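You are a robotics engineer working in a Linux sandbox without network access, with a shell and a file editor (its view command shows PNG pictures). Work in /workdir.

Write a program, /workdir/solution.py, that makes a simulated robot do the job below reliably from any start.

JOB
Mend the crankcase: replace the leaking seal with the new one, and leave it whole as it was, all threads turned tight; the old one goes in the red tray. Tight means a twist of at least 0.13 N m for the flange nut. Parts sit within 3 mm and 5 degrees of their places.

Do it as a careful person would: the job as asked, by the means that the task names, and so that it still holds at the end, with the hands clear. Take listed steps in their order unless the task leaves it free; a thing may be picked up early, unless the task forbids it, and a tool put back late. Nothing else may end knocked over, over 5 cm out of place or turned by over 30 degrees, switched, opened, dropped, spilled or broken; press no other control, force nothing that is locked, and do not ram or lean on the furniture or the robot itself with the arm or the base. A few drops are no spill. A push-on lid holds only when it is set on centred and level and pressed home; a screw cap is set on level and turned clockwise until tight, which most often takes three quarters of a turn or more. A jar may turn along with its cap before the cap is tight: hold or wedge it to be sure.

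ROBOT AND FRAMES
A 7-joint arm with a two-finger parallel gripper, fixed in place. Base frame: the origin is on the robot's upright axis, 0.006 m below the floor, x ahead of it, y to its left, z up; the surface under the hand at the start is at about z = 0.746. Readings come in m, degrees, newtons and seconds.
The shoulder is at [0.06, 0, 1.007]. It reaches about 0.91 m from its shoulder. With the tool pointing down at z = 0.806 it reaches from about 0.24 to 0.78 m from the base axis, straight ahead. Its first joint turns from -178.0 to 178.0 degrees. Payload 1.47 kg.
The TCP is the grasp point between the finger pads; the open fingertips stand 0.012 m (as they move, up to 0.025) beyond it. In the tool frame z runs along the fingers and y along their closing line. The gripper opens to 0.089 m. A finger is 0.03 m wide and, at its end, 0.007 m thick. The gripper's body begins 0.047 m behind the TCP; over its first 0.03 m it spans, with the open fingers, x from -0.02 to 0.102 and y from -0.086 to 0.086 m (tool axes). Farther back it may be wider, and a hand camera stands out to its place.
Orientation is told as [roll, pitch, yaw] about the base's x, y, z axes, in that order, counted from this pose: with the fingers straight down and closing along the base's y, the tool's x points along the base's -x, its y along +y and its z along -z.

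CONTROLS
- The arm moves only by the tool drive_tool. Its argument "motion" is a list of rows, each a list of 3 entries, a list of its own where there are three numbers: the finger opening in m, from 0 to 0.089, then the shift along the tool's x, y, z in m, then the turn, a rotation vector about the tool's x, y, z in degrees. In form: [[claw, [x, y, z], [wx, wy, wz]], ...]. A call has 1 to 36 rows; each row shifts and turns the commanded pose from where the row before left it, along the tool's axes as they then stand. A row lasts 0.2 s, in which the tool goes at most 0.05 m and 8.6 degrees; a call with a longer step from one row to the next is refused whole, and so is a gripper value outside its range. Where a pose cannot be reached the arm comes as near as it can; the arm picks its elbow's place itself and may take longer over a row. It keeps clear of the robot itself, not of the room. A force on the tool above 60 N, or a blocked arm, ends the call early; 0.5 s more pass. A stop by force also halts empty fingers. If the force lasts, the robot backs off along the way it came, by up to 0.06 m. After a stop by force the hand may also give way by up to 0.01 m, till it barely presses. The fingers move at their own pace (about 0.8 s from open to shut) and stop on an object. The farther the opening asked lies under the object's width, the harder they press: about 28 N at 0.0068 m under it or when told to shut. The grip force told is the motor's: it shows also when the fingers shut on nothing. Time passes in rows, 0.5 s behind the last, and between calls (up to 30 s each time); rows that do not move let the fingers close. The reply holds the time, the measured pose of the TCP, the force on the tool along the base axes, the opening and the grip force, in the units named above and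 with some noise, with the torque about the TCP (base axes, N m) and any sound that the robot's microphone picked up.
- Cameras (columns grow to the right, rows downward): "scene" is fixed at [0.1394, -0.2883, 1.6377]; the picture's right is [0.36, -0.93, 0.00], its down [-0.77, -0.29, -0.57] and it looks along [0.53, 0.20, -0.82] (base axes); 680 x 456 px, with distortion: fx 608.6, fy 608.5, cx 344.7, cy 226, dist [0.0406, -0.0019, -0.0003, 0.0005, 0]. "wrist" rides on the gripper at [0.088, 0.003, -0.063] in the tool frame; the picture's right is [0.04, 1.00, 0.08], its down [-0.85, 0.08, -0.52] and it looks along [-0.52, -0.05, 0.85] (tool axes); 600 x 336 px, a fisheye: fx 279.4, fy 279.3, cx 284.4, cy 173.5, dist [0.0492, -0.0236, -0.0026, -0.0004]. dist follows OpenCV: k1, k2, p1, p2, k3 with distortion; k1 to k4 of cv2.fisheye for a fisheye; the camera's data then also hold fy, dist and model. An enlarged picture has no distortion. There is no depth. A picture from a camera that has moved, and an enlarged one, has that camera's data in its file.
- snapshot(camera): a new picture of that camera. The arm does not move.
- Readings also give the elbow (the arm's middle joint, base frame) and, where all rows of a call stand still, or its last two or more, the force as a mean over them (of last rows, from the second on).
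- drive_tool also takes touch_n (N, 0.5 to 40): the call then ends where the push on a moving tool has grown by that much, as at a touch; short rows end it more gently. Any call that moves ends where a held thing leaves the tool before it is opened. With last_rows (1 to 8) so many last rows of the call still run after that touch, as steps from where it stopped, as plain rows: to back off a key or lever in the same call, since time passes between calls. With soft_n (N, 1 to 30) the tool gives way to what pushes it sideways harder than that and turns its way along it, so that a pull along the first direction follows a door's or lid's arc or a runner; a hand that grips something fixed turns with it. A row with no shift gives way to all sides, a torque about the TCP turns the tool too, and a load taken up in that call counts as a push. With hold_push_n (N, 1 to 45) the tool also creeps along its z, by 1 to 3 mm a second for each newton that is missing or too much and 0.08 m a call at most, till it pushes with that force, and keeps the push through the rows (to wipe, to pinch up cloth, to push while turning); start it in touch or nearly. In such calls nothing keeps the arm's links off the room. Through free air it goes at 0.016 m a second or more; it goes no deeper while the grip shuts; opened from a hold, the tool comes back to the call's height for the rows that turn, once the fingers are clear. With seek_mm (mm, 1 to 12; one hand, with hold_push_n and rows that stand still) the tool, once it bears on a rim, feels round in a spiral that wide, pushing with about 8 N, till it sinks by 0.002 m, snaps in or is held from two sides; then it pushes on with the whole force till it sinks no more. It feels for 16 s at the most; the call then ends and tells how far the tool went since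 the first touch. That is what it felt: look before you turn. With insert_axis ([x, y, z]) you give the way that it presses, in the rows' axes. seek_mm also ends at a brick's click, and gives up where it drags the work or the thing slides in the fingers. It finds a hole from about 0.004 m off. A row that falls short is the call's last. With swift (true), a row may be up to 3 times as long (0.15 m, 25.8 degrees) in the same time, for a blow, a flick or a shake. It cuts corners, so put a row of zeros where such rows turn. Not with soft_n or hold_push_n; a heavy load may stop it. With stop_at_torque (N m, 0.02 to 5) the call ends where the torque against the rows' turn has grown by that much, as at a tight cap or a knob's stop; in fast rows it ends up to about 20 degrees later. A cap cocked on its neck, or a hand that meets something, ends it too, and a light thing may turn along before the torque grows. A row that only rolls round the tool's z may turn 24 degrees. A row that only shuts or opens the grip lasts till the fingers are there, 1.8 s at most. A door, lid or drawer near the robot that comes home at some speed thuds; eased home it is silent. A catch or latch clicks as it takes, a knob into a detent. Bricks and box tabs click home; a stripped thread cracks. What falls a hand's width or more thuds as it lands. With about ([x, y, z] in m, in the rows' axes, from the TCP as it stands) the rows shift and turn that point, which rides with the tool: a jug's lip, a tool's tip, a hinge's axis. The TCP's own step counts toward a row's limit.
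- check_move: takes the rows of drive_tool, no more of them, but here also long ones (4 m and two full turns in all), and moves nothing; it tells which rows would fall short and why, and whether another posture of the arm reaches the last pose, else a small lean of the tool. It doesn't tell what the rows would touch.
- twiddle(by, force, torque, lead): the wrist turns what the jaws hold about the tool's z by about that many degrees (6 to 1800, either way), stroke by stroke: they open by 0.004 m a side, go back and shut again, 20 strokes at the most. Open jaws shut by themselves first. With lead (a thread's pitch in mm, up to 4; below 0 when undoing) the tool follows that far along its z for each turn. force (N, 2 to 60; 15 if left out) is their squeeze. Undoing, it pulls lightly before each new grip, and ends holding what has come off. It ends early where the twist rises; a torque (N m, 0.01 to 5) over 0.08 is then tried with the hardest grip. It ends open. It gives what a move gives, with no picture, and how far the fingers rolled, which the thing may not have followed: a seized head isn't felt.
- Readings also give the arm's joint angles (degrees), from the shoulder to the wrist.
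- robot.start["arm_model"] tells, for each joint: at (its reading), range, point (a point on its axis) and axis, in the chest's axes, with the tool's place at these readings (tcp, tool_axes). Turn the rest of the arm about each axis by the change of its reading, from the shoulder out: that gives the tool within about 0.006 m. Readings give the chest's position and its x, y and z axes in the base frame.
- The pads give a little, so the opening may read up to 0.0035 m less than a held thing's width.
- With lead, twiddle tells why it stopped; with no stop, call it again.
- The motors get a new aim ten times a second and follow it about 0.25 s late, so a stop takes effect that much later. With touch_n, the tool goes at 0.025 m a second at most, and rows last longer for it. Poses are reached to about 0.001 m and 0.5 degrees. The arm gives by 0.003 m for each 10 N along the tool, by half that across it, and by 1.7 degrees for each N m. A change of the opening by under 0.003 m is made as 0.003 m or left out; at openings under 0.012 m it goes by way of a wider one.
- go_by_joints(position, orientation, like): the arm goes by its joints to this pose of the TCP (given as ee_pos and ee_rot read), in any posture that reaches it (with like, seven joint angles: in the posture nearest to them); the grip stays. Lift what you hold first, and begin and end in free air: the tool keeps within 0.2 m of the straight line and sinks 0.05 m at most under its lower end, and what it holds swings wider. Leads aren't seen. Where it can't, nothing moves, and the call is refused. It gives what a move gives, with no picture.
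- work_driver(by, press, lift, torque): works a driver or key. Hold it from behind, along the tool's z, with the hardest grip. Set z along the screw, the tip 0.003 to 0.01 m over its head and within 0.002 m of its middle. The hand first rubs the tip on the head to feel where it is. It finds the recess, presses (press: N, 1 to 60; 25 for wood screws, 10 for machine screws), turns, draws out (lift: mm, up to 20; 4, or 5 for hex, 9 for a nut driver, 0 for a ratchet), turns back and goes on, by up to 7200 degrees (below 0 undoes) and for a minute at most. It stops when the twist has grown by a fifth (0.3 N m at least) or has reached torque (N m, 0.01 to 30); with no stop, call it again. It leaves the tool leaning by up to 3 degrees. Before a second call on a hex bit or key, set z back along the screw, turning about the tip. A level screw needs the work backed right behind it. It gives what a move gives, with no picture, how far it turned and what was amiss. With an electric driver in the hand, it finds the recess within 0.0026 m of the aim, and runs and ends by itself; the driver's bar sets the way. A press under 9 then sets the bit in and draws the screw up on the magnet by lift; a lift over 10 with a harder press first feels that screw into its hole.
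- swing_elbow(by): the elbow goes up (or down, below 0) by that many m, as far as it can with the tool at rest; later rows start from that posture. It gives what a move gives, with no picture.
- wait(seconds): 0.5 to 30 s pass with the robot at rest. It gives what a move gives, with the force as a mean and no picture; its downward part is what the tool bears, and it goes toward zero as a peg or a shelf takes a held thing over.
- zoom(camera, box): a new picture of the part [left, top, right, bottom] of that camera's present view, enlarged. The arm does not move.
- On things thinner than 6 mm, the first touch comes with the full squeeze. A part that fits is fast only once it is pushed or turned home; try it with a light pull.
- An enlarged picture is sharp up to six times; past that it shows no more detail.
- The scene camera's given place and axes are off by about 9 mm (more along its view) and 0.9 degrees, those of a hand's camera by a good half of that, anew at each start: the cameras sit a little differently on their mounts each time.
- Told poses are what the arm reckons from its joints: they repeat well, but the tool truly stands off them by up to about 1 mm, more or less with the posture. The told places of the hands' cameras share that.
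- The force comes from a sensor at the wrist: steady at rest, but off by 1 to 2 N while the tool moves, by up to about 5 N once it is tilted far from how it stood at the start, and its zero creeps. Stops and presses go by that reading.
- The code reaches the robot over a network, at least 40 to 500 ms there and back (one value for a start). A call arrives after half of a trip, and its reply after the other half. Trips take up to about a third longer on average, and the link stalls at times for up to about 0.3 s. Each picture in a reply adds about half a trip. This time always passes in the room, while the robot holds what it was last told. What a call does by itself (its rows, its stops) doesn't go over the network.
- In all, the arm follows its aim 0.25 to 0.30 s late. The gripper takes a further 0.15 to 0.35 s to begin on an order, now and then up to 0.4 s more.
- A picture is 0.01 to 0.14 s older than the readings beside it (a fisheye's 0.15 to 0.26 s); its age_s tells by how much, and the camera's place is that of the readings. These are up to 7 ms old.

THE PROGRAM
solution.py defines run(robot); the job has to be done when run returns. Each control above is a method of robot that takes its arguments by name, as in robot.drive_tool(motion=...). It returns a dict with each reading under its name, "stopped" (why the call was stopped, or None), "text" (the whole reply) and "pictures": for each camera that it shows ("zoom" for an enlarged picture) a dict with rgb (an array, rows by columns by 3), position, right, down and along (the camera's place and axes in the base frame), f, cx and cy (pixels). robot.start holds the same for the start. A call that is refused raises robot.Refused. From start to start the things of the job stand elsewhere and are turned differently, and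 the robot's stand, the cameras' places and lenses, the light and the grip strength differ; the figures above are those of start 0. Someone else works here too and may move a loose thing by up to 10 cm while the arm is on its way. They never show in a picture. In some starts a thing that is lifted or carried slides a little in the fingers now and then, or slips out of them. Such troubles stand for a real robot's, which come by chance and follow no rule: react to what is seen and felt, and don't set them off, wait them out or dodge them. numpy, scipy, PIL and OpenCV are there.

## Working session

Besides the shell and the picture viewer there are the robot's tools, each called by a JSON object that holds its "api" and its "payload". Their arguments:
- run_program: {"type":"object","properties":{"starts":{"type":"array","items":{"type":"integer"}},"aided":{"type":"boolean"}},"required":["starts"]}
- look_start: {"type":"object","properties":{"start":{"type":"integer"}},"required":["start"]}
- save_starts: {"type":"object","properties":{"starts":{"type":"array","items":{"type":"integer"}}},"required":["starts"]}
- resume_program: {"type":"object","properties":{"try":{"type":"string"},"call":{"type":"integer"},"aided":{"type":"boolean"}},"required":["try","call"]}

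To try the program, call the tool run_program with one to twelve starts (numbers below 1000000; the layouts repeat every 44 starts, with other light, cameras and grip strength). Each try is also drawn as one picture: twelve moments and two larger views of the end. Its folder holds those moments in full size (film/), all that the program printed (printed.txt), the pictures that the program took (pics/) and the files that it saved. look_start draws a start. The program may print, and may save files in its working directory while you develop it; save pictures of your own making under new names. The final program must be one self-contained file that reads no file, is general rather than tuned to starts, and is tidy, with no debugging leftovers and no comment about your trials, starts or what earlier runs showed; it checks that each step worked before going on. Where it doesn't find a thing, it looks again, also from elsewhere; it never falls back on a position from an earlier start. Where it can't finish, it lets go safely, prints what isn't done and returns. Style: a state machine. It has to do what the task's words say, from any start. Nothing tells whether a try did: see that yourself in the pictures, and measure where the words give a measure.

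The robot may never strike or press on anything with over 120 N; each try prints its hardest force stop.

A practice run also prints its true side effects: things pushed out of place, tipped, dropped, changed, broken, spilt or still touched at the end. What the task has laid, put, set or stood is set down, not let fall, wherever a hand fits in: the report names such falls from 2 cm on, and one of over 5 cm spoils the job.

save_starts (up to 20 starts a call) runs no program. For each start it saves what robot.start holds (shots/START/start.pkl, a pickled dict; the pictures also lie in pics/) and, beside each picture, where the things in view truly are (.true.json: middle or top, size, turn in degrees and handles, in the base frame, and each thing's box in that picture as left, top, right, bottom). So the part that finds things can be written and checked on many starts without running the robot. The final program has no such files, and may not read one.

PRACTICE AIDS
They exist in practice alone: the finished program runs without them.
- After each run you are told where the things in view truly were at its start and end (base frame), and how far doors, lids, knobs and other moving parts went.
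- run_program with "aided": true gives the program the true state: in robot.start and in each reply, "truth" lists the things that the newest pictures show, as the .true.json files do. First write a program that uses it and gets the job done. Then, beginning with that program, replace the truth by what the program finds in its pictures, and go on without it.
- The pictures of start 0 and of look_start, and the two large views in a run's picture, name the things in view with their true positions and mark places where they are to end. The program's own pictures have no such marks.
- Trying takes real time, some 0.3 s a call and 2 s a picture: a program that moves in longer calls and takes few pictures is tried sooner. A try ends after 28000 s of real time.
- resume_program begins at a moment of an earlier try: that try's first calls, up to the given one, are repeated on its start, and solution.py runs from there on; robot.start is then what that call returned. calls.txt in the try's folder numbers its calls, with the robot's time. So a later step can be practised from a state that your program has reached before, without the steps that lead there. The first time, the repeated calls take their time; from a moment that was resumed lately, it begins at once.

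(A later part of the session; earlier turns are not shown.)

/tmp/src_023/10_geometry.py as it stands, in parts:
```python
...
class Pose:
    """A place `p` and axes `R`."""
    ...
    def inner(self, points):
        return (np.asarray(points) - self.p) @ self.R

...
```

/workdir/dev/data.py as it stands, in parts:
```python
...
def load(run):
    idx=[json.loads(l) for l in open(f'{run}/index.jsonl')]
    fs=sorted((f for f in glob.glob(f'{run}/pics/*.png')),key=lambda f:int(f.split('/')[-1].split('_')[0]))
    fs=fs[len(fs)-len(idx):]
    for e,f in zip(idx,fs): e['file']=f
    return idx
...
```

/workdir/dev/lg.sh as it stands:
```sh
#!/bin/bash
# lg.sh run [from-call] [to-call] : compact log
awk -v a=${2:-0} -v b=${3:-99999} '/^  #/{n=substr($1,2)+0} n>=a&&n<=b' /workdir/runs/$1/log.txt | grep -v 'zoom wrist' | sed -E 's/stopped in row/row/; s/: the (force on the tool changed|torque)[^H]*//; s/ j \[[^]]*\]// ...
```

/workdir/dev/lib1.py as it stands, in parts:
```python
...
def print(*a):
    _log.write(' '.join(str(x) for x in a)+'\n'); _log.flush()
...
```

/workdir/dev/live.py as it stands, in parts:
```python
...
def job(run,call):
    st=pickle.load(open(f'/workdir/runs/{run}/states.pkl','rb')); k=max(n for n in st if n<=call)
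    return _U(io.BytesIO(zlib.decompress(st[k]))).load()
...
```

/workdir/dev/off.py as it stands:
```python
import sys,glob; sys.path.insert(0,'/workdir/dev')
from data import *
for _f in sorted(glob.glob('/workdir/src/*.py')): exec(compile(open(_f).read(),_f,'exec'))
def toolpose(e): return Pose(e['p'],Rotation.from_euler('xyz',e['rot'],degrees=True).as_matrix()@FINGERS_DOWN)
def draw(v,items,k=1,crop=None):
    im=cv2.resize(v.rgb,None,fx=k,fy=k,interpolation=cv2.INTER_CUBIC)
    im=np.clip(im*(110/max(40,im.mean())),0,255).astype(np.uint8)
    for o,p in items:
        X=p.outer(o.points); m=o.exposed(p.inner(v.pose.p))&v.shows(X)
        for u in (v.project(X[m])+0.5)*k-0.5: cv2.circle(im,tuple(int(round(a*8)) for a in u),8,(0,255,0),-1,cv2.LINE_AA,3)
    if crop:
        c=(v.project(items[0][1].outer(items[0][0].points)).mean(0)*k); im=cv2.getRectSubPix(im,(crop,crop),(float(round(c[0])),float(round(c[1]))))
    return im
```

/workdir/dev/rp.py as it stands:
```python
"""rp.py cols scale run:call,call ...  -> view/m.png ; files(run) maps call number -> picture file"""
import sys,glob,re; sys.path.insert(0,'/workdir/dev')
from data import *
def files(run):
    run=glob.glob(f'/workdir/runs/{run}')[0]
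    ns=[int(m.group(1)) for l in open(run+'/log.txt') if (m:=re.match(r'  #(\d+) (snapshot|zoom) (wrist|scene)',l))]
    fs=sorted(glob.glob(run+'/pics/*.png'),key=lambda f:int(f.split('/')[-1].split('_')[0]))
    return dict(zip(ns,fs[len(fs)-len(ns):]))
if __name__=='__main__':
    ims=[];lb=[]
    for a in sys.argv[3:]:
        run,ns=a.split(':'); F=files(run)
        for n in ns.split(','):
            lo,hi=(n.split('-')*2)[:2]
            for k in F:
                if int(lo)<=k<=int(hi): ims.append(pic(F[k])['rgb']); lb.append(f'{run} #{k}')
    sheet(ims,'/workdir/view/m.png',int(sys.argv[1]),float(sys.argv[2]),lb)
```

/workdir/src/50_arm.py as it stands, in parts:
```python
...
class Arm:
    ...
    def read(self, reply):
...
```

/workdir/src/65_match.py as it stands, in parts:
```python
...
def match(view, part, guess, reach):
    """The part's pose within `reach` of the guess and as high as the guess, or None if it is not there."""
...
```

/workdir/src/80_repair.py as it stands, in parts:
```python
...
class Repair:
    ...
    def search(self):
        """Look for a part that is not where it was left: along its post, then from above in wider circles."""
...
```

{"api": "run_program", "payload": {"starts": [46,58,59,60,61,62,63,65,66,67,68,69], "aided": true}}

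```text
start 46: the program ran to its end; ended at 1803 s after 573 calls; force stops 0; side effects: none; picture: runs/025_start46/film.png
truly, at the start (base frame, m): splash shield middle [0.218, -0.579, 0.822], turned -143.0 degrees; three-legged pump middle [0.231, -0.596, 0.867], turned -143.0 degrees; steel spacer middle [0.271, -0.649, 0.83], turned -143.0 degrees; steel spacer middle [0.252, -0.498, 0.83], turned -143.0 degrees; steel spacer middle [0.131, -0.59, 0.83], turned -143.0 degrees; new seal middle [0.155, -0.714, 0.749], turned -106.0 degrees; flange nut middle [0.271, -0.649, 0.839], turned -143.0 degrees; flange nut middle [0.252, -0.498, 0.839], turned -143.0 degrees; flange nut middle [0.131, -0.59, 0.839], turned -143.0 degrees; red tray top [0.444, -0.485, 0.747], turned -141.0 degrees; peg board middle [0.35, -0.35, 0.75], turned -102.0 degrees
truly, at the end (base frame, m): splash shield middle [0.217, -0.579, 0.822], turned -113.0 degrees; three-legged pump middle [0.231, -0.596, 0.867], turned -143.0 degrees; steel spacer middle [0.271, -0.649, 0.83], turned -143.0 degrees; steel spacer middle [0.252, -0.498, 0.83], turned 6.0 degrees; steel spacer middle [0.131, -0.59, 0.83], turned 113.0 degrees; flange nut middle [0.271, -0.649, 0.839], turned -85.0 degrees; flange nut middle [0.252, -0.498, 0.839], turned 89.0 degrees; flange nut middle [0.131, -0.59, 0.839], turned -152.0 degrees; leaking seal middle [0.444, -0.484, 0.754], turned -165.0 degrees; red tray top [0.445, -0.485, 0.747], turned -141.0 degrees; peg board middle [0.35, -0.35, 0.75], turned -102.0 degrees; red tray middle [0.445, -0.485, 0.754], turned -141.0 degrees
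Done: the new seal is in, the crankcase is whole and tight, the old seal is in the tray.

start 58: the program ran to its end; ended at 67 s after 28 calls; force stops 0; side effects: none; picture: runs/025_start58/film.png
truly, at the start (base frame, m): splash shield middle [0.664, -0.118, 0.825], turned -87.0 degrees; three-legged pump middle [0.685, -0.117, 0.869], turned -87.0 degrees; steel spacer middle [0.748, -0.114, 0.833], turned -87.0 degrees; steel spacer middle [0.617, -0.047, 0.833], turned -87.0 degrees; steel spacer middle [0.625, -0.194, 0.833], turned -87.0 degrees; new seal middle [0.765, -0.316, 0.756], turned 22.0 degrees; flange nut middle [0.748, -0.114, 0.842], turned -87.0 degrees; flange nut middle [0.617, -0.047, 0.842], turned -87.0 degrees; flange nut middle [0.625, -0.194, 0.842], turned -87.0 degrees; red tray top [0.733, 0.115, 0.753], turned -84.0 degrees; peg board middle [0.537, 0.154, 0.756], turned -133.0 degrees
truly, at the end (base frame, m): splash shield middle [0.664, -0.118, 0.825], turned -87.0 degrees; three-legged pump middle [0.685, -0.117, 0.869], turned -87.0 degrees; steel spacer middle [0.748, -0.114, 0.833], turned -87.0 degrees; steel spacer middle [0.617, -0.047, 0.833], turned -87.0 degrees; steel spacer middle [0.625, -0.194, 0.833], turned -87.0 degrees; new seal middle [0.765, -0.316, 0.756], turned 22.0 degrees; flange nut middle [0.748, -0.114, 0.842], turned -87.0 degrees; flange nut middle [0.617, -0.047, 0.842], turned -87.0 degrees; flange nut middle [0.625, -0.194, 0.842], turned -87.0 degrees; red tray top [0.733, 0.115, 0.753], turned -84.0 degrees; red tray middle [0.733, 0.115, 0.76], turned -84.0 degrees; leaflet middle [0.933, 0.156, 0.892], turned -77.0 degrees; peg board middle [0.537,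 0.154, 0.756], turned -133.0 degrees; engine flywheel middle [0.997, -0.382, 0.771], turned -109.0 degrees
trouble 25 MEASURE the arm did not get there (out of reach)
trouble 26 RECOVER the arm did not get there (out of reach)
trouble 27 RECOVER the arm did not get there (out of reach)

start 59: the program ran to its end; ended at 1926 s after 568 calls; force stops 0; side effects: none; picture: runs/025_start59/film.png
truly, at the start (base frame, m): splash shield middle [0.587, -0.172, 0.818], turned -101.0 degrees; three-legged pump middle [0.608, -0.176, 0.862], turned -101.0 degrees; steel spacer middle [0.67, -0.188, 0.826], turned -101.0 degrees; steel spacer middle [0.559, -0.091, 0.826], turned -101.0 degrees; steel spacer middle [0.531, -0.236, 0.826], turned -101.0 degrees; new seal middle [0.476, 0.028, 0.749], turned 62.0 degrees; flange nut middle [0.67, -0.188, 0.835], turned -101.0 degrees; flange nut middle [0.559, -0.091, 0.835], turned -101.0 degrees; flange nut middle [0.531, -0.236, 0.835], turned -101.0 degrees; red tray top [0.741, 0.019, 0.747], turned -96.0 degrees; peg board middle [0.561, 0.087, 0.749], turned -85.0 degrees
truly, at the end (base frame, m): splash shield middle [0.588, -0.172, 0.818], turned -71.0 degrees; three-legged pump middle [0.608, -0.176, 0.862], turned -101.0 degrees; steel spacer middle [0.67, -0.189, 0.826], turned -91.0 degrees; steel spacer middle [0.559, -0.092, 0.826], turned -30.0 degrees; steel spacer middle [0.53, -0.236, 0.826], turned 144.0 degrees; flange nut middle [0.67, -0.188, 0.835], turned 91.0 degrees; flange nut middle [0.559, -0.091, 0.835], turned 30.0 degrees; flange nut middle [0.531, -0.236, 0.835], turned -36.0 degrees; leaking seal middle [0.743, 0.022, 0.753], turned -120.0 degrees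; red tray top [0.741, 0.019, 0.747], turned -96.0 degrees; peg board middle [0.561, 0.087, 0.749], turned -85.0 degrees
Done: the new seal is in, the crankcase is whole and tight, the old seal is in the tray.

start 60: the program ran to its end; ended at 1597 s after 541 calls; force stops 0; side effects: none; picture: runs/025_start60/film.png
truly, at the start (base frame, m): splash shield middle [0.617, 0.104, 0.809], turned -79.0 degrees; three-legged pump middle [0.638, 0.108, 0.854], turned -79.0 degrees; steel spacer middle [0.702, 0.121, 0.817], turned -79.0 degrees; steel spacer middle [0.56, 0.169, 0.817], turned -79.0 degrees; steel spacer middle [0.589, 0.021, 0.817], turned -79.0 degrees; new seal middle [0.471, 0.053, 0.738], turned -115.0 degrees; flange nut middle [0.702, 0.121, 0.826], turned -79.0 degrees; flange nut middle [0.56, 0.169, 0.826], turned -79.0 degrees; flange nut middle [0.589, 0.021, 0.826], turned -79.0 degrees; red tray top [0.653, 0.321, 0.736], turned -100.0 degrees; peg board middle [0.465, 0.342, 0.738], turned -65.0 degrees
truly, at the end (base frame, m): splash shield middle [0.618, 0.103, 0.809], turned -108.0 degrees; three-legged pump middle [0.638, 0.107, 0.854], turned -78.0 degrees; steel spacer middle [0.703, 0.121, 0.817], turned -135.0 degrees; steel spacer middle [0.559, 0.169, 0.817], turned 55.0 degrees; steel spacer middle [0.59, 0.021, 0.817], turned 143.0 degrees; flange nut middle [0.702, 0.121, 0.826], turned 14.0 degrees; flange nut middle [0.56, 0.169, 0.826], turned 76.0 degrees; flange nut middle [0.589, 0.021, 0.826], turned -105.0 degrees; leaking seal middle [0.653, 0.322, 0.742], turned -128.0 degrees; red tray top [0.653, 0.321, 0.736], turned -100.0 degrees; peg board middle [0.465, 0.342, 0.738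], turned -65.0 degrees
trouble 172 PARK the part slipped out of the fingers
trouble 204 PARK the splash shield did not come down level with its spot
trouble 280 FIT the part slipped out of the fingers
Done: the new seal is in, the crankcase is whole and tight, the old seal is in the tray.

start 61: the program ran to its end; ended at 71 s after 28 calls; force stops 0; side effects: none; picture: runs/025_start61/film.png
truly, at the start (base frame, m): splash shield middle [0.647, -0.18, 0.824], turned -94.0 degrees; three-legged pump middle [0.67, -0.181, 0.871], turned -94.0 degrees; steel spacer middle [0.737, -0.186, 0.832], turned -94.0 degrees; steel spacer middle [0.607, -0.099, 0.832], turned -94.0 degrees; steel spacer middle [0.597, -0.255, 0.832], turned -94.0 degrees; new seal middle [0.464, -0.228, 0.75], turned 142.0 degrees; flange nut middle [0.737, -0.186, 0.842], turned -94.0 degrees; flange nut middle [0.607, -0.099, 0.842], turned -94.0 degrees; flange nut middle [0.597, -0.255, 0.842], turned -94.0 degrees; red tray top [0.748, 0.088, 0.747], turned -110.0 degrees
truly, at the end (base frame, m): splash shield middle [0.647, -0.18, 0.824], turned -94.0 degrees; three-legged pump middle [0.67, -0.181, 0.871], turned -94.0 degrees; steel spacer middle [0.737, -0.186, 0.832], turned -94.0 degrees; steel spacer middle [0.607, -0.099, 0.832], turned -94.0 degrees; steel spacer middle [0.597, -0.255, 0.832], turned -94.0 degrees; new seal middle [0.464, -0.228, 0.75], turned 142.0 degrees; flange nut middle [0.737, -0.186, 0.842], turned -94.0 degrees; flange nut middle [0.607, -0.099, 0.842], turned -94.0 degrees; flange nut middle [0.597, -0.255, 0.842], turned -94.0 degrees; red tray top [0.748, 0.088, 0.747], turned -110.0 degrees; red tray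 middle [0.748, 0.088, 0.754], turned -110.0 degrees; peg board middle [0.593, 0.083, 0.75], turned -99.0 degrees; leaflet middle [0.947, 0.143, 0.866], turned -82.0 degrees
trouble 25 MEASURE the arm did not get there (out of reach)
trouble 26 RECOVER the arm did not get there (out of reach)
trouble 27 RECOVER the arm did not get there (out of reach)

start 62: the program ran to its end; ended at 1634 s after 549 calls; force stops 0; side effects: none; picture: runs/025_start62/film.png
truly, at the start (base frame, m): splash shield middle [0.641, -0.019, 0.813], turned -82.0 degrees; three-legged pump middle [0.663, -0.016, 0.859], turned -82.0 degrees; steel spacer middle [0.729, -0.006, 0.822], turned -82.0 degrees; steel spacer middle [0.586, 0.052, 0.822], turned -82.0 degrees; steel spacer middle [0.607, -0.102, 0.822], turned -82.0 degrees; new seal middle [0.764, -0.225, 0.74], turned 148.0 degrees; flange nut middle [0.729, -0.006, 0.831], turned -82.0 degrees; flange nut middle [0.586, 0.052, 0.831], turned -82.0 degrees; flange nut middle [0.607, -0.102, 0.831], turned -82.0 degrees; red tray top [0.681, 0.276, 0.737], turned -64.0 degrees
truly, at the end (base frame, m): splash shield middle [0.641, -0.018, 0.813], turned -67.0 degrees; three-legged pump middle [0.663, -0.015, 0.859], turned -82.0 degrees; steel spacer middle [0.73, -0.006, 0.822], turned -67.0 degrees; steel spacer middle [0.586, 0.051, 0.822], turned 83.0 degrees; steel spacer middle [0.608, -0.101, 0.822], turned 158.0 degrees; flange nut middle [0.729, -0.006, 0.831], turned 50.0 degrees; flange nut middle [0.586, 0.052, 0.831], turned 132.0 degrees; flange nut middle [0.607, -0.102, 0.831], turned -116.0 degrees; leaking seal middle [0.683, 0.276, 0.744], turned -90.0 degrees;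 red tray top [0.682, 0.277, 0.737], turned -64.0 degrees; peg board middle [0.495, 0.217, 0.74], turned -76.0 degrees
Done: the new seal is in, the crankcase is whole and tight, the old seal is in the tray.

start 63: the program ran to its end; ended at 1660 s after 542 calls; force stops 0; side effects: none; picture: runs/025_start63/film.png
truly, at the start (base frame, m): splash shield middle [0.406, -0.434, 0.832], turned -127.0 degrees; three-legged pump middle [0.424, -0.448, 0.879], turned -127.0 degrees; steel spacer middle [0.479, -0.489, 0.84], turned -127.0 degrees; steel spacer middle [0.417, -0.343, 0.84], turned -127.0 degrees; steel spacer middle [0.322, -0.47, 0.84], turned -127.0 degrees; new seal middle [0.258, -0.404, 0.757], turned -25.0 degrees; flange nut middle [0.479, -0.489, 0.849], turned -127.0 degrees; flange nut middle [0.417, -0.343, 0.849], turned -127.0 degrees; flange nut middle [0.322, -0.47, 0.849], turned -127.0 degrees; red tray top [0.613, -0.27, 0.754], turned -121.0 degrees; peg board middle [0.512, -0.153, 0.757], turned -101.0 degrees; red tray middle [0.613, -0.27, 0.761], turned -121.0 degrees
truly, at the end (base frame, m): splash shield middle [0.407, -0.435, 0.832], turned -157.0 degrees; three-legged pump middle [0.425, -0.448, 0.879], turned -127.0 degrees; steel spacer middle [0.479, -0.489, 0.84], turned -127.0 degrees; steel spacer middle [0.417, -0.343, 0.84], turned -11.0 degrees; steel spacer middle [0.322, -0.47, 0.84], turned 159.0 degrees; flange nut middle [0.479, -0.489, 0.849], turned 66.0 degrees; flange nut middle [0.417, -0.343, 0.849], turned 68.0 degrees; flange nut middle [0.322, -0.47, 0.849], turned -111.0 degrees; leaking seal middle [0.613, -0.27, 0.761], turned -135.0 degrees; red tray top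 [0.613, -0.27, 0.754], turned -121.0 degrees; peg board middle [0.512, -0.153, 0.757], turned -101.0 degrees
Done: the new seal is in, the crankcase is whole and tight, the old seal is in the tray.

start 65: the program ran to its end; ended at 1646 s after 537 calls; force stops 0; side effects: none; picture: runs/025_start65/film.png
truly, at the start (base frame, m): splash shield middle [0.598, -0.203, 0.82], turned -101.0 degrees; three-legged pump middle [0.62, -0.208, 0.867], turned -101.0 degrees; steel spacer middle [0.686, -0.221, 0.829], turned -101.0 degrees; steel spacer middle [0.569, -0.118, 0.829], turned -101.0 degrees; steel spacer middle [0.539, -0.271, 0.829], turned -101.0 degrees; new seal middle [0.707, -0.339, 0.747], turned 99.0 degrees; flange nut middle [0.686, -0.221, 0.838], turned -101.0 degrees; flange nut middle [0.569, -0.118, 0.838], turned -101.0 degrees; flange nut middle [0.539, -0.271, 0.838], turned -101.0 degrees; red tray top [0.713, 0.006, 0.744], turned -104.0 degrees; peg board middle [0.559, 0.038, 0.747], turned -119.0 degrees
truly, at the end (base frame, m): splash shield middle [0.599, -0.203, 0.82], turned -71.0 degrees; three-legged pump middle [0.621, -0.207, 0.867], turned -101.0 degrees; steel spacer middle [0.687, -0.22, 0.829], turned -94.0 degrees; steel spacer middle [0.569, -0.118, 0.829], turned 33.0 degrees; steel spacer middle [0.539, -0.272, 0.829], turned 144.0 degrees; flange nut middle [0.686, -0.221, 0.838], turned 55.0 degrees; flange nut middle [0.569, -0.118, 0.838], turned 43.0 degrees; flange nut middle [0.539, -0.271, 0.838], turned -77.0 degrees; leaking seal middle [0.715, 0.008, 0.751], turned -120.0 degrees; red tray top [0.714, 0.006, 0.744], turned -104.0 degrees; peg board middle [0.559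, 0.038, 0.747], turned -119.0 degrees
Done: the new seal is in, the crankcase is whole and tight, the old seal is in the tray.

start 66: the program ran to its end; ended at 879 s after 278 calls; force stops 0; side effects: sc seal is still touched; picture: runs/025_start66/film.png
truly, at the start (base frame, m): splash shield middle [0.548, -0.289, 0.832], turned -104.0 degrees; three-legged pump middle [0.57, -0.294, 0.879], turned -104.0 degrees; steel spacer middle [0.637, -0.31, 0.84], turned -104.0 degrees; steel spacer middle [0.522, -0.201, 0.84], turned -104.0 degrees; steel spacer middle [0.485, -0.355, 0.84], turned -104.0 degrees; new seal middle [0.599, -0.521, 0.757], turned 136.0 degrees; flange nut middle [0.637, -0.31, 0.85], turned -104.0 degrees; flange nut middle [0.522, -0.201, 0.85], turned -104.0 degrees; flange nut middle [0.485, -0.355, 0.85], turned -104.0 degrees; red tray top [0.669, -0.064, 0.754], turned -99.0 degrees; peg board middle [0.532, -0.008, 0.757], turned -107.0 degrees
truly, at the end (base frame, m): splash shield middle [0.393, -0.07, 0.762], turned -105.0 degrees; three-legged pump middle [0.381, -0.523, 0.803], turned -105.0 degrees; steel spacer middle [0.345, -0.223, 0.754], turned -105.0 degrees; steel spacer middle [0.331, -0.287, 0.754], turned -105.0 degrees; steel spacer middle [0.361, -0.16, 0.754], turned -90.0 degrees; new seal middle [0.549, -0.289, 0.889], turned -178.0 degrees; flange nut middle [0.408, -0.211, 0.755], turned -107.0 degrees; flange nut middle [0.394, -0.271, 0.755], turned -163.0 degrees; flange nut middle [0.421, -0.149, 0.755], turned -123.0 degrees; leaking seal middle [0.671, -0.062, 0.761], turned -105.0 degrees; red tray top [0.669, -0.064, 0.754], turned -99.0 degrees; red tray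 middle [0.669, -0.064, 0.761], turned -99.0 degrees; peg board middle [0.532, -0.008, 0.757], turned -107.0 degrees; leaflet middle [0.858, -0.084, 0.885], turned -101.0 degrees; engine flywheel middle [0.736, -0.618, 0.77], turned -60.0 degrees
trouble 254 FIT the part slipped out of the fingers
trouble 262 GRIP the new seal was not seen between the fingers
trouble 270 GRIP the new seal was not seen between the fingers

start 67: the program ran to its end; ended at 1669 s after 582 calls; force stops 0; side effects: none; picture: runs/025_start67/film.png
truly, at the start (base frame, m): splash shield middle [0.616, -0.114, 0.824], turned -93.0 degrees; three-legged pump middle [0.637, -0.115, 0.869], turned -93.0 degrees; steel spacer middle [0.702, -0.118, 0.832], turned -93.0 degrees; steel spacer middle [0.576, -0.037, 0.832], turned -93.0 degrees; steel spacer middle [0.569, -0.188, 0.832], turned -93.0 degrees; new seal middle [0.675, -0.244, 0.753], turned -28.0 degrees; flange nut middle [0.702, -0.118, 0.841], turned -93.0 degrees; flange nut middle [0.576, -0.037, 0.841], turned -93.0 degrees; flange nut middle [0.569, -0.188, 0.841], turned -93.0 degrees; red tray top [0.697, 0.083, 0.75], turned -93.0 degrees
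truly, at the end (base frame, m): splash shield middle [0.616, -0.114, 0.824], turned -98.0 degrees; three-legged pump middle [0.638, -0.115, 0.869], turned -93.0 degrees; steel spacer middle [0.703, -0.118, 0.832], turned -93.0 degrees; steel spacer middle [0.576, -0.037, 0.832], turned 7.0 degrees; steel spacer middle [0.569, -0.187, 0.832], turned -177.0 degrees; flange nut middle [0.702, -0.118, 0.841], turned 26.0 degrees; flange nut middle [0.576, -0.037, 0.841], turned 25.0 degrees; flange nut middle [0.569, -0.188, 0.841], turned -153.0 degrees; leaking seal middle [0.697, 0.085, 0.757], turned -105.0 degrees; red tray top [0.697, 0.083, 0.75], turned -93.0 degrees; peg board middle [0.548, 0.1, 0.753], turned -85.0 degrees; red tray middle [0.697, 0.083, 0.757], turned -93.0 degrees
trouble 240 LIFT the part slipped out of the fingers
trouble 242 PARK the new seal is no longer seen in the fingers
trouble 267 GRIP the part slipped out of the fingers
Done: the new seal is in, the crankcase is whole and tight, the old seal is in the tray.

start 68: the program ran to its end; ended at 1906 s after 580 calls; force stops 0; side effects: none; picture: runs/025_start68/film.png
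truly, at the start (base frame, m): splash shield middle [0.638, 0.131, 0.815], turned -77.0 degrees; three-legged pump middle [0.661, 0.136, 0.862], turned -77.0 degrees; steel spacer middle [0.728, 0.151, 0.823], turned -77.0 degrees; steel spacer middle [0.576, 0.199, 0.823], turned -77.0 degrees; steel spacer middle [0.611, 0.044, 0.823], turned -77.0 degrees; new seal middle [0.755, 0.251, 0.74], turned 27.0 degrees; flange nut middle [0.728, 0.151, 0.833], turned -77.0 degrees; flange nut middle [0.576, 0.199, 0.833], turned -77.0 degrees; flange nut middle [0.611, 0.044, 0.833], turned -77.0 degrees; red tray top [0.661, 0.433, 0.737], turned -101.0 degrees
truly, at the end (base frame, m): splash shield middle [0.639, 0.131, 0.815], turned -97.0 degrees; three-legged pump middle [0.661, 0.136, 0.862], turned -78.0 degrees; steel spacer middle [0.728, 0.151, 0.823], turned -67.0 degrees; steel spacer middle [0.577, 0.199, 0.823], turned -18.0 degrees; steel spacer middle [0.611, 0.043, 0.823], turned 180.0 degrees; flange nut middle [0.728, 0.151, 0.833], turned 9.0 degrees; flange nut middle [0.576, 0.199, 0.833], turned 67.0 degrees; flange nut middle [0.611, 0.044, 0.833], turned -172.0 degrees; leaking seal middle [0.662, 0.433, 0.744], turned -90.0 degrees; red tray top [0.661, 0.433, 0.737], turned -101.0 degrees; peg board middle [0.51, 0.34, 0.74], turned -107.0 degrees
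Done: the new seal is in, the crankcase is whole and tight, the old seal is in the tray.

start 69: the program ran to its end; ended at 1950 s after 578 calls; force stops 0; side effects: none; picture: runs/025_start69/film.png
truly, at the start (base frame, m): splash shield middle [0.553, -0.079, 0.825], turned -90.0 degrees; three-legged pump middle [0.575, -0.079, 0.871], turned -90.0 degrees; steel spacer middle [0.642, -0.078, 0.834], turned -90.0 degrees; steel spacer middle [0.509, -0.002, 0.834], turned -90.0 degrees; steel spacer middle [0.509, -0.155, 0.834], turned -90.0 degrees; new seal middle [0.726, -0.133, 0.753], turned 3.0 degrees; flange nut middle [0.642, -0.078, 0.843], turned -90.0 degrees; flange nut middle [0.509, -0.002, 0.843], turned -90.0 degrees; flange nut middle [0.509, -0.155, 0.843], turned -90.0 degrees; red tray top [0.628, 0.168, 0.75], turned -89.0 degrees
truly, at the end (base frame, m): splash shield middle [0.553, -0.078, 0.825], turned -124.0 degrees; three-legged pump middle [0.576, -0.079, 0.871], turned -90.0 degrees; steel spacer middle [0.642, -0.079, 0.834], turned -90.0 degrees; steel spacer middle [0.509, -0.002, 0.834], turned 58.0 degrees; steel spacer middle [0.509, -0.155, 0.834], turned -177.0 degrees; flange nut middle [0.642, -0.078, 0.843], turned 61.0 degrees; flange nut middle [0.509, -0.002, 0.843], turned -180.0 degrees; flange nut middle [0.509, -0.155, 0.843], turned 179.0 degrees; leaking seal middle [0.627, 0.169, 0.756], turned -105.0 degrees; red tray top [0.628, 0.168, 0.75], turned -89.0 degrees; peg board middle [0.461, 0.162, 0.753], turned -87.0 degrees; red tray middle [0.628, 0.168, 0.756], turned -89.0 degrees
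trouble 257 FIT the part slipped out of the fingers
Done: the new seal is in, the crankcase is whole and tight, the old seal is in the tray.
```

```bash
cd /workdir; python3 dev/sum.py 025 12 | cut -c1-190; grep -E "^  #2[3-6] t" runs/025_start58/log.txt runs/025_start61/log.txt | cut -c18-170
```

```text
025_start46 calls 573 states 131 end [WITHDRAW nut FIT] T [0.21, 0.2, 0.03, 0.24] ps low m:spacer=0.67@178 m:shield=0.63@221
025_start58 calls 28 states 6 end [RECOVER None None] T []  low 
      #25 [MEASURE None None] the arm did not get there (out of reach)
      #26 [RECOVER None None] the arm did not get there (out of reach)
      #27 [RECOVER None None] the arm did not get there (out of reach)
      #28 [RECOVER None None] the arm did not get there (out of reach)
025_start59 calls 568 states 130 end [WITHDRAW nut FIT] T [0.05, 0.25, 0.04, 0.27, 0.05, 0.22] ps low 
      #253 slid FIT new seal FIT [-0.12, 0.03, -1.71] [0.2, 1.8, 0.0]
025_start60 calls 541 states 138 end [WITHDRAW nut FIT] T [0.21, 0.19, 0.18] ps low m:spacer=0.02@338 h:spacer=0.6@349
      #172 heard thud
      #172 [PARK spacer PARK] the part slipped out of the fingers
      #187 slid PARK pump PARK [-0.9, 0.0, 2.3] [0.3, -1.2, -0.0]
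      #204 [PARK splash shield PARK] the splash shield did not come down level with its spot
      #222 slid DISCARD leaking seal DISCARD [0.02, 0.04, -0.85] [-0.1, -0.3, 0.0]
      #280 [FIT pump FIT] the part slipped out of the fingers
      #291 slid FIT pump FIT [-0.69, 0.33, 1.53] [-0.1, -1.0, 0.2]
      #318 [GRIP spacer FIT] the fingers met something on the way to the spacer
      #338 SEARCH spacer FIT
025_start61 calls 28 states 6 end [RECOVER None None] T []  low 
      #25 [MEASURE None None] the arm did not get there (out of reach)
      #26 [RECOVER None None] the arm did not get there (out of reach)
      #27 [RECOVER None None] the arm did not get there (out of reach)
      #28 [RECOVER None None] the arm did not get there (out of reach)
025_start62 calls 549 states 129 end [WITHDRAW nut FIT] T [0.19, 0.18, 0.2] ps low m:spacer=0.66@149 m:shield=0.6@206
      #195 slid PARK pump PARK [0.97, -0.27, 0.21] [-0.3, 1.4, -0.2]
      #295 slid FIT pump FIT [0.88, 0.19, -0.3] [-0.3, 0.8, 0.6]
025_start63 calls 542 states 127 end [WITHDRAW nut FIT] T [0.19, 0.22, 0.23] ps low m:spacer=0.66@175 m:nut=0.01@403
      #282 slid FIT pump FIT [0.4, -0.0, -1.43] [-0.1, 0.6, -0.1]
      #403 SEARCH nut FIT
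025_start65 calls 537 states 129 end [WITHDRAW nut FIT] T [0.3, 0.21, 0.25] ps low m:spacer=0.64@174 m:shield=0.64@204 h:spacer=0.63@340
      #191 slid PARK pump PARK [-1.1, 0.45, 1.98] [-0.3, -1.3, -0.3]
025_start66 calls 278 states 79 end [RECOVER new seal FIT] T [] p low m:seal=0.53@262
      #224 slid DISCARD leaking seal DISCARD [0.04, -0.05, 1.06] [-0.1, -0.6, 0.0]
      #254 [FIT new seal FIT] the part slipped out of the fingers
      #262 [GRIP new seal FIT] the new seal was not seen between the fingers
      #270 [GRIP new seal FIT] the new seal was not seen between the fingers
      #278 [GRIP new seal FIT] the new seal was not seen between the fingers
025_start67 calls 582 states 140 end [WITHDRAW nut FIT] T [0.2, 0.22, 0.03, 0.25] ps low m:spacer=0.64@163 h:spacer=0.63@350 h:seal=0.07@242 m:seal=0.01@246 m:nut=0.07@440
      #166 slid PARK spacer PARK [0.0, -0.03, -1.92] [-0.1, -0.2, -0.0]
      #240 [LIFT new seal FIT] the part slipped out of the fingers
      #242 [PARK new seal FIT] the new seal is no longer seen in the fingers
      #246 SEARCH new seal FIT
      #267 [GRIP new seal FIT] the part slipped out of the fingers
      #303 slid FIT splash shield FIT [-0.0, 0.04, -0.92] [-0.2, -0.1, 0.0]
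      #440 SEARCH nut FIT
025_start68 calls 580 states 131 end [WITHDRAW nut FIT] T [0.2, 0.25, 0.22] ps low m:shield=0.04@290 h:spacer=0.64@373
      #224 slid PARK splash shield PARK [-0.0, -0.08, -1.48] [-0.2, -0.5, 0.0]
      #290 SEARCH splash shield FIT
      #324 slid FIT pump FIT [-0.02, 0.6, 3.49] [-0.5, -0.2, 0.3]
      #339 slid FIT spacer FIT [0.01, -0.06, -2.4] [0.1, -0.3, 0.0]
      #521 slid FIT nut FIT [0.01, 0.2, -2.32] [0.1, -0.7, 0.0]
025_start69 calls 578 states 129 end [WITHDRAW nut FIT] T [0.21, 0.19, 0, 0.19] ps low m:spacer=0.64@192 m:seal=0.02@261 h:spacer=0.61@329
      #257 [FIT new seal FIT] the part slipped out of the fingers
      #261 SEARCH new seal FIT
log.txt:  #23 t60 drive 18  [623.5, -197.7, 891.9] [0.1, 0.1, 93.1] F [-0.2, -0.1, 0.1] T -0.02 w 22.0 0.1 j [-23.0, 12.0, 60.0]  
log.txt:  #25 t64 drive 22  [742.8, -117.5, 958.7] [0.1, 0.0, 149.8] F [0.1, -0.7, 0.1] T -0.01 w 22.0 0.0 j [-10.0, 8.0, 18.0]  
log.txt:  #26 t65 drive 7  [741.0, -117.9, 969.7] [0.1, 0.4, 149.7] F [-0.1, -0.3, 0.1] T -0.01 w 22.0 0.0 j [-6.0, 5.0, 19.0]  
log.txt:  #23 t63 drive 18  [598.5, -253.7, 896.1] [0.1, 0.2, 86.3] F [-0.2, -0.5, 0.0] T 0.0 w 22.0 0.1 j [-3.0, 1.0, 68.0]  
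log.txt:  #25 t68 drive 22  [726.2, -188.8, 963.7] [0.0, 0.1, 142.5] F [0.0, -0.5, -0.2] T 0.0 w 22.0 0.1 j [5.0, -5.0, 23.0]  
log.txt:  #26 t68 drive 6  [724.8, -188.3, 968.1] [0.0, 0.1, 142.5] F [0.1, -0.3, -0.2] T 0.0 w 22.0 0.0 j [5.0, -5.0, 23.0]  
```

```bash
cd /workdir; dev/lg.sh 025_start66 246 263 | sed -E 's/\] \[[^]]*\] F/] F/' | cut -c1-150;  echo; dev/lg.sh 025_start69 253 257 | sed -E 's/\] \[[^]]*\] F/] F/' | cut -c1-150; echo;  dev/lg.sh 025_start67 236 243 | cut -c1-150; dev/lg.sh 025_start67 266 268 | cut -c1-150
```

```text
 #246 t836 3 [258.6,-308.8,809.1] F [-0.3,-0.7,-0.2] T 0.02 w 53.2 0.0
 #247 t838 7 {'touch': 7} [258.4,-308.2,778.6] F [-0.3,-0.7,-0.3] T 0.01 w 53.2 0.0
 #248 t840 2 [258.5,-308.2,777.8] F [-0.2,-0.6,-0.3] T 0.0 w 38.1 2.6
 match new seal score [0.79] guess [258.4,-308.4,748.5] -> ([258.3,-308.0,748.5],-60.0,0) true [260.0,-308.0] foot 0.75 tilt 0 yaw 135.0
STATE LIFT new seal FIT call 249 t 840.1
 #250 t842 3 [258.4,-308.2,789.9] F [-0.1,-0.7,-0.8] T 0.01 w 38.1 2.0
STATE FIT new seal FIT call 250 t 841.7
 #251 t847 22 [547.7,-288.8,923.9] F [0.0,-0.5,-0.4] T 0.01 w 38.1 1.9
 held new seal score [0.89] d ([-0.12,-0.27,0.2],[0.0,1.6,-0.0]) [548.1,-288.3,894.1] true [550.0,-287.0] foot 0.895 tilt 0 yaw -178.0
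 #253 t849 3 [547.7,-288.7,924.0] F [-0.2,-0.5,-0.4] T 0.01 w 38.1 1.8
 #254 t851 31 {'touch': 8} [547.7,-290.0,909.2] F [0.1,-1.1,-0.1] T 0.01 w 39.2 4.9 STOP row 7: the held thing left the tool; the commanded pose is no
TROUBLE the part slipped out of the fingers
STATE RECOVER new seal FIT call 254 t 851.2
 #255 t853 2 [547.7,-290.0,909.2] F [-0.2,-0.5,-0.3] T 0.01 w 52.8 0.1
 #256 t854 3 [547.6,-289.8,927.7] F [0.0,-0.5,-0.6] T 0.0 w 53.2 0.1
STATE LOCATE new seal FIT call 256 t 854.0
 #257 t855 3 [547.9,-290.1,927.4] F [-0.1,-0.7,-0.4] T 0.0 w 53.2 0.0
 match new seal score [0.61] guess [547.6,-290.4,879.6] -> ([550.4,-290.4,879.6],-13.5,0) true [549.0,-289.0] foot 0.877 tilt 13 yaw -177.0
STATE GRIP new seal FIT call 258 t 855.2
 #259 t857 3 [551.0,-290.6,926.7] F [-0.3,-0.5,-0.4] T 0.0 w 53.2 0.1
 #260 t858 4 {'touch': 7} [549.6,-290.3,909.1] F [-0.1,-0.6,-0.2] T 0.01 w 52.8 0.0
 #261 t860 2 [549.7,-290.3,909.4] F [0.0,-0.6,0.2] T 0.01 w 39.2 18.2
 match new seal score [0.53] guess [550.4,-290.4,879.6] -> None true [549.0,-289.0] foot 0.877 tilt 13 yaw -178.0
TROUBLE the new seal was not seen between the fingers
STATE RECOVER new seal FIT call 262 t 860.0
 #263 t862 2 [549.7,-290.3,909.4] F [-0.2,-0.5,-0.2] T 0.01 w 52.8 0.2

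 #253 t968 3 [726.4,-133.2,787.3] F [-0.6,-0.4,0.2] T -0.02 w 37.6 1.7
STATE FIT new seal FIT call 253 t 968.4
 #254 t973 18 [552.9,-78.1,916.7] F [-0.4,-0.4,0.5] T -0.01 w 37.6 1.8
 held new seal score [0.86] d ([-0.04,-0.02,0.02],[-0.2,0.6,0.0]) [552.2,-77.8,886.9]
 #256 t976 3 [553.4,-79.1,916.7] F [-0.5,0.1,0.4] T -0.02 w 37.6 2.1
 #257 t978 30 {'touch': 8} [553.4,-78.6,902.7] F [-0.4,-0.3,0.4] T -0.01 w 37.6 1.9 STOP row 6: the held thing left the tool; the commanded pose is no
TROUBLE the part slipped out of the fingers
STATE RECOVER new seal FIT call 257 t 978.0

 #236 t794 3 [675.9,-243.7,806.2] [0.0,0.0,90.1] F [0.4,0.4,0.1] T 0.01 w 50.8 0.0
 #237 t796 7 {'touch': 7} [676.1,-244.3,775.7] [0.0,0.0,90.1] F [0.4,0.7,0.4] T 0.01 w 50.8 0.0
 #238 t797 2 [676.1,-244.2,776.0] [0.0,0.0,90.1] F [0.0,0.6,0.3] T 0.01 w 36.0 9.8
 match new seal score [0.92] guess [675.9,-244.4,746.4] -> ([676.3,-244.7,746.4],-90.0,0) true [676.0,-244.0] foot 0.746 tilt 0 yaw -28.0
STATE LIFT new seal FIT call 239 t 797.3
 #240 t798 3 [676.0,-244.2,787.6] [0.1,0.0,90.1] F [-0.1,0.6,-0.1] T 0.0 w 39.3 2.1 STOP row 3: the held thing left the tool; the commanded pose is no
TROUBLE the part slipped out of the fingers
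STATE RECOVER new seal FIT call 240 t 798.3
STATE PARK new seal FIT call 240 t 798.3
 #241 t804 23 [342.5,-206.1,794.2] [-0.1,0.0,90.1] F [0.1,0.3,0.6] T 0.01 w 35.2 0.1
 held new seal score [0.07] d None None true [676.0,-244.0] foot 0.746 tilt 0 yaw -28.0
TROUBLE the new seal is no longer seen in the fingers
STATE RECOVER new seal FIT call 242 t 803.8
 #243 t806 2 [342.5,-206.1,794.3] [-0.1,0.0,90.1] F [0.1,0.2,0.4] T 0.02 w 51.2 0.2
 #266 t860 7 {'touch': 7} [677.0,-244.5,776.0] [-0.2,0.0,90.1] F [0.6,0.3,0.2] T 0.02 w 50.8 0.1
 #267 t863 2 [676.5,-244.3,775.9] [-0.2,0.0,90.1] F [0.2,0.6,-0.1] T 0.01 w 36.7 4.3 STOP row 2: the held thing left the tool; the commanded pose is n
TROUBLE the part slipped out of the fingers
STATE RECOVER new seal FIT call 267 t 863.0
 #268 t864 2 [676.5,-244.4,775.9] [-0.2,0.0,90.1] F [0.2,0.1,-0.2] T 0.01 w 51.7 0.1
```

```bash
cd /workdir/dev; cat > t_err.py <<'EOF'
from live import *
import glob
for run in sorted(sum([glob.glob(f'/workdir/runs/{a}*') for a in sys.argv[1:]],[])):
    run=run.split('/')[-1]; L=open(f'/workdir/runs/{run}/log.txt').read().split('\n'); st=''; dz=[]; out=''; n=0
    try: B=job(run,60).bench
    except Exception: continue
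    if not B or len(L)<200: continue
    shaft=B.new_seal.seat; ax=Pose(shaft.p,B.case.R); last=None; tr={}
    for l in L:
        if m:=re.match(r'  #(\d+)',l): n=int(m.group(1))
        if l.startswith('STATE'): st=l[6:].split(' call')[0]; c0=int(l.split('call ')[1].split()[0])
        if m:=re.match(r'  #\d+ t\d+ drive \d+ (\{.*?\})? (\[.*?\])',l):
            last=np.array(eval(m.group(2)))/1e3
            if st.startswith('PARK') and st.endswith('PARK') and m.group(1) and 'force on' in l:
                j=job(run,c0); dz.append((last[2]-j.part.hold.p[2]-B.table)*1e3)
            if st=='FIT new seal FIT' and m.group(1) and 'end' not in tr: tr['end']=1; out+=' stop tcp %s%s'%((ax.inner(last)[:2]*1e3).round(1),' JAM' if last[2]-shaft.p[2]>0.05 else '')
        t=re.search(r'true (\[.*?\]) foot (\S+)',l)
        if st=='LOCATE spacer PARK' and t and float(t.group(2))<0.78: tr['table']=float(t.group(2))
        if st in('GRIP leaking seal DISCARD','GRIP splash shield PARK') and st not in tr and (m:=re.search(r'-> \((\[.*?\])',l)):
            tr[st]=1; out+=' %s %s'%(st.split()[2],(ax.inner(np.array(eval(m.group(1)))/1e3)[:2]*1e3).round(1))
    print(run[4:],'true-est %.1f'%((tr['table']-B.table)*1e3),'felt',np.round(dz[:8],1).tolist(),out)
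EOF
python3 t_err.py 023 025 022_start49 | sed 's/, /,/g; s/\[ /[/g; s/  */ /g'
```

```text
start49 true-est -0.8 felt [-0.9,-0.3,-1.1,0.0,0.3,0.3,0.1,0.0] shield [0.3 -0.1] seal [0.3 -0.4] stop tcp [0.6 0.1] JAM
start20 true-est -0.5 felt [-0.9,-0.4,-0.7,-0.2,0.2,-0.0,0.1,-0.8] shield [0.8 -0.3] seal [0.5 -0. ] stop tcp [-0.2 -1.4] JAM
start44 true-est 0.7 felt [-1.1,0.2,0.4,0.0,-0.1,0.5,0.1,0.3] shield [0.6 -0.1] seal [-0.2 0.3] stop tcp [-0.5 0.2]
start46 true-est 0.0 felt [-0.4,-0.3,-0.5,0.3,0.2,0.3,0.2,0.1] shield [0.6 -0.1] seal [0.4 0.2]
start47 true-est -0.3 felt [-0.2,-0.4,0.2,0.5,0.9,0.2,0.2] shield [0.7 -0.6] seal [1. -0.7] stop tcp [-0. -0.3]
start48 true-est -0.0 felt [-1.1,-0.2,-1.4,0.1,-1.2,0.2,-0.3,0.2] shield [1.3 -0. ] seal [0.2 0.1] stop tcp [1. -0.5]
start50 true-est -0.5 felt [-0.8,-0.2,-0.9,0.5,0.3,0.2,0.7,0.0] shield [0.3 -0.7] seal [0.4 -0.3] stop tcp [-0.9 0.2]
start51 true-est 0.2 felt [-0.7,-0.9,-0.5,0.6,0.8,0.4,0.2,0.7] shield [0. -0.2] seal [0.2 -0.1] stop tcp [0.7 -0.1]
start52 true-est -0.4 felt [-0.5,-0.2,-0.7,0.8,0.4,0.4,0.2,0.3] shield [0.5 0.7] seal [0.5 -0.1] stop tcp [1. -0.3]
start53 true-est 0.7 felt [-0.7,-0.7,-0.3,0.4,0.1,0.2,5.1,0.0] shield [0.7 0.6] seal [-0.4 0.1] stop tcp [0.2 0.3]
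start55 true-est -0.2 felt [-0.4,-1.1,-0.6,0.4,-0.1,-0.7,-0.2,0.3] shield [0.4 0.1] seal [0.4 0.1] stop tcp [0.3 -0.2] JAM
start56 true-est -0.0 felt [-0.2,-0.0,-0.4,0.3,0.3,0.2,0.0,0.2] shield [0.5 -0.4] seal [0.2 0.1] stop tcp [-0.1 -0.5]
start57 true-est -0.7 felt [-0.7,-0.6,-1.0,-0.2,0.1,0.2,0.0,0.1] shield [0.4 0.2] seal [0.5 0.3] stop tcp [0.6 -0.3]
start46 true-est 0.2 felt [0.7,0.9,0.1,0.2,0.5,0.3,0.3,0.5] shield [0.1 -0.3] seal [0.5 0.1] stop tcp [0.6 -0.2]
start59 true-est -0.3 felt [1.3,0.0,0.5,0.2,0.4,0.2,0.3,0.6] shield [0.9 0.1] seal [1. -0.3] stop tcp [0.6 0.3] JAM
start60 true-est -0.6 felt [0.8,-0.4,-0.4,0.1,-0.2,0.8,7.7,-0.0] shield [0.5 0.2] seal [0.6 0.4] stop tcp [0.5 0.2]
start62 true-est -0.7 felt [1.7,0.0,-0.2,0.5,0.4,0.5,0.3,0.3] shield [-0.6 0.2] seal [-0.3 0.2] stop tcp [-0. -0.2]
start63 true-est 0.3 felt [2.0,0.6,-0.4,0.2,0.2,0.4,0.5,0.4] shield [0.9 -0. ] seal [0.7 0.1] stop tcp [0.3 0.3]
start65 true-est -0.3 felt [1.4,-0.7,0.6,0.5,0.1,-0.2,0.1,0.2] shield [0.7 0.4] seal [0.6 0.1] stop tcp [1. 0.3]
start66 true-est 1.5 felt [1.7,-0.0,-0.0,0.8,0.9,0.7,0.1,0.6] shield [0.1 0.4] seal [-0.4 -0.3] stop tcp [0.3 -0.7] JAM
start67 true-est -0.4 felt [0.9,-0.5,-1.2,0.1,-0.9,-0.2,-0.4,-0.1] shield [0.6 0.3] seal [0.1 -0.2] stop tcp [0.2 -0.3]
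start68 true-est 0.2 felt [2.3,0.1,-0.0,0.2,0.0,0.4,0.7,-0.8] shield [0.6 -0.8] seal [0.7 0. ] stop tcp [1.5 0.2]
start69 true-est 0.0 felt [0.6,-0.4,-0.8,-0.6,0.0,-0.3,0.0,-0.4] shield [1.2 0.6] seal [0.1 0. ] stop tcp [0.4 0. ] JAM
```

```bash
cd /workdir; dev/lg.sh 025_start69 258 282 | sed -E 's/\] \[[^]]*\] F/] F/' | cut -c1-140; echo;  dev/lg.sh 025_start59 247 257 | sed -E 's/\] \[[^]]*\] F/] F/' | cut -c1-140; for r in runs/025*; do awk '/^STATE/{p=($2=="FIT")&&$3=="new"} p&&/drive/{match($0,/ w [0-9.]+ [0-9.]+/); printf "%s |",substr($0,RSTART,RLENGTH)} /^  mount/{printf "W %.1f:",$NF*38.7}' $r/log.txt; echo; done | cut -c1-70
```

```text
 #258 t980 2 [553.4,-78.6,902.5] F [-0.4,-0.1,0.5] T -0.01 w 52.0 0.0
 #259 t981 3 [553.8,-79.1,919.7] F [-0.8,0.0,0.4] T -0.01 w 52.0 0.1
STATE LOCATE new seal FIT call 259 t 981.4
 #260 t983 3 [553.8,-79.1,919.6] F [-0.7,0.0,0.3] T -0.01 w 52.0 0.1
 match new seal score [0.02] guess [553.1,-78.7,872.5] -> None
STATE SEARCH new seal FIT call 261 t 982.9
 #262 t986 5 [552.9,-78.5,935.0] F [-0.5,0.0,0.3] T -0.01 w 52.0 0.1
 on_post new seal [0.91] [1.3,0.3,3.0]
STATE LOCATE new seal FIT call 263 t 985.6
 #264 t989 5 [554.0,-78.2,915.6] F [-0.5,-0.1,0.5] T -0.01 w 52.0 0.1
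 match new seal score [0.91] guess [554.3,-78.3,823.0] -> ([554.2,-78.3,823.0],0.1,0)
STATE PRESS new seal FIT call 265 t 988.8
 #266 t991 4 [552.6,-78.0,915.4] F [-0.6,-0.1,0.4] T -0.01 w 24.8 0.1
 #267 t995 13 {'touch': 5} [552.5,-78.7,860.2] F [-0.6,0.4,1.8] T -0.01 w 24.8 0.1 STOP row 13
 #268 t996 2 [552.8,-78.7,860.1] F [-2.1,0.5,6.2] T -0.02 w 24.8 0.2
 #269 t998 2 [552.9,-78.4,859.9] F [-4.8,0.0,12.0] T -0.03 w 25.2 0.0
 #270 t999 2 [552.9,-78.2,858.9] F [-6.1,0.2,15.9] T -0.04 w 25.2 1.1 HEARD snap
 #271 t1001 7 [553.4,-78.6,915.3] F [-0.6,-0.2,0.5] T -0.02 w 33.1 0.1
STATE LOCATE new seal FIT call 271 t 1001.2
 #272 t1003 4 [553.4,-78.5,915.2] F [-0.7,-0.2,0.3] T -0.02 w 52.4 0.0
 match new seal score [0.84] guess [553.0,-78.6,820.0] -> ([553.6,-78.6,820.0],0.1,0)
STATE NEXT_STEP new seal FIT call 273 t 1003.1
STATE LOCATE splash shield FIT call 273 t 1003.1
 #274 t1010 23 [332.6,198.8,813.1] F [-0.8,-0.1,0.3] T -0.01 w 71.2 0.0
 match splash shield score [0.93] guess [334.0,199.4,746.0] -> ([334.1,199.4,746.0],0.1,0) true [334.0,199.0] foot 0.746 tilt 0 yaw -90.0
STATE GRIP splash shield FIT call 275 t 1009.7
 #276 t1012 3 [333.6,199.6,813.2] F [-0.6,0.0,0.3] T -0.01 w 71.2 0.0
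 #277 t1015 8 {'touch': 7} [333.7,198.9,775.7] F [-0.6,-0.1,0.5] T 0.0 w 71.2 0.1
 #278 t1017 2 [333.8,198.9,775.8] F [-0.2,-0.3,0.7] T 0.0 w 55.2 28.2
 match splash shield score [0.86] guess [334.1,199.4,746.0] -> ([334.0,199.5,746.0],30.1,0) true [334.0,199.0] foot 0.746 tilt 0 yaw -90.0
STATE LIFT splash shield FIT call 279 t 1017.3
 #280 t1020 3 [333.4,199.4,788.2] F [-0.6,0.0,0.1] T -0.02 w 55.2 27.6
STATE FIT splash shield FIT call 280 t 1019.5
 #281 t1026 25 [553.6,-77.4,917.0] F [-0.7,0.0,0.2] T -0.02 w 54.8 27.4
 held splash shield score [0.8] d ([0.0,-0.09,-0.56],[-0.2,-0.9,0.0]) [553.9,-77.2,888.1]

 held new seal score [0.9] d ([-0.01,-0.01,-0.44],[-0.1,0.2,-0.0]) [586.7,-171.8,877.7] true [586.0,-171.0] foot 0.877 tilt 0 yaw 81.0
 #248 t963 3 [586.2,-171.0,906.1] F [-0.4,0.0,0.4] T 0.02 w 36.0 2.4
 #249 t965 3 [586.2,-171.0,906.1] F [-0.3,0.2,0.3] T 0.02 w 36.0 2.3
 #250 t966 3 [586.1,-171.0,906.0] F [-0.3,0.1,0.0] T 0.02 w 36.0 3.4
 #251 t970 29 {'touch': 8} [587.0,-171.7,881.1] F [1.1,-0.4,-0.7] T 0.02 w 37.7 9.6 STOP row 13
 #252 t972 4 {'touch': 25} [586.6,-171.4,896.9] F [-0.2,-0.1,0.1] T 0.01 w 37.7 9.5
 held new seal score [0.9] d ([-0.12,0.03,-1.71],[0.2,1.8,0.0]) [587.1,-172.2,869.7] true [586.0,-172.0] foot 0.869 tilt 1 yaw 81.0
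 #254 t975 3 [587.3,-171.7,897.0] F [-0.1,0.3,0.5] T 0.02 w 37.7 9.3
 #255 t977 3 [587.2,-171.7,897.0] F [0.0,0.2,0.6] T 0.02 w 37.7 9.5
 #256 t978 3 [587.2,-171.7,897.1] F [1.9,-1.3,2.3] T 0.02 w 37.7 9.3
 #257 t984 26 {'touch': 8} [587.2,-171.9,842.4] F [1.0,-0.7,1.8] T 0.02 w 37.7 9.6 STOP row 26
W 38.5: w 36.3 3.9 | w 36.3 4.1 | w 36.3 4.5 | w 38.1 5.0 | w 51.6 0.1
W 38.7:
W 37.3: w 36.0 2.8 | w 36.0 2.4 | w 36.0 2.3 | w 36.0 3.4 | w 37.7 9.6
W 38.0: w 36.4 2.6 | w 36.4 3.0 | w 37.6 5.0 | w 51.2 0.1 | w 51.2 0.1
W 38.7:
W 39.1: w 37.5 2.9 | w 37.5 2.5 | w 37.5 2.4 | w 37.5 2.2 | w 39.7 7.9
W 40.1: w 38.8 3.2 | w 38.8 2.8 | w 38.8 3.2 | w 40.5 9.3 | w 52.8 0.0
W 39.4: w 38.0 2.6 | w 38.0 2.7 | w 39.6 5.6 | w 52.0 0.1 | w 52.0 0.1
W 40.2: w 38.1 1.9 | w 38.1 1.8 | w 39.2 4.9 |
W 38.0: w 36.7 3.4 | w 36.7 3.8 | w 36.7 3.7 | w 36.7 3.5 | w 38.4 9.9
W 40.1: w 38.0 1.9 | w 38.0 2.1 | w 38.0 2.3 | w 38.0 2.4 | w 39.2 4.9
W 39.0: w 37.6 1.8 | w 37.6 2.1 | w 37.6 1.9 |
```

```bash
cd /workdir && python3 - <<'EOF'
import glob,json,numpy as np
R=[]
for d in glob.glob('shots/*'):
    ts=[]
    for f in glob.glob(d+'/pics/*.true.json'):
        x=json.load(open(f)); ts+= x if isinstance(x,list) else x.get('things',x)
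    r=lambda n: max([round(float(np.hypot(t['centre'][0]-0.06,t['centre'][1])),3) for t in ts if t['name']==n]or[0])
    z=[t['centre'][2] for t in ts if t['name']=='flange nut'][0]
    R.append((r('flange nut'),int(d.split('/')[1]),r('splash shield'),z,r('new seal'),r('red tray')))
for x in sorted(R)[::-1][:10]: print(x)
print(sorted(x[4] for x in R)[-8:],sorted(x[5] for x in R)[-8:], min(x[3] for x in R),max(x[3] for x in R))
EOF
```

```text
Traceback (most recent call last):
  File "<stdin>", line 9, in <module>
  File "<stdin>", line 7, in <lambda>
KeyError: 'centre'
```

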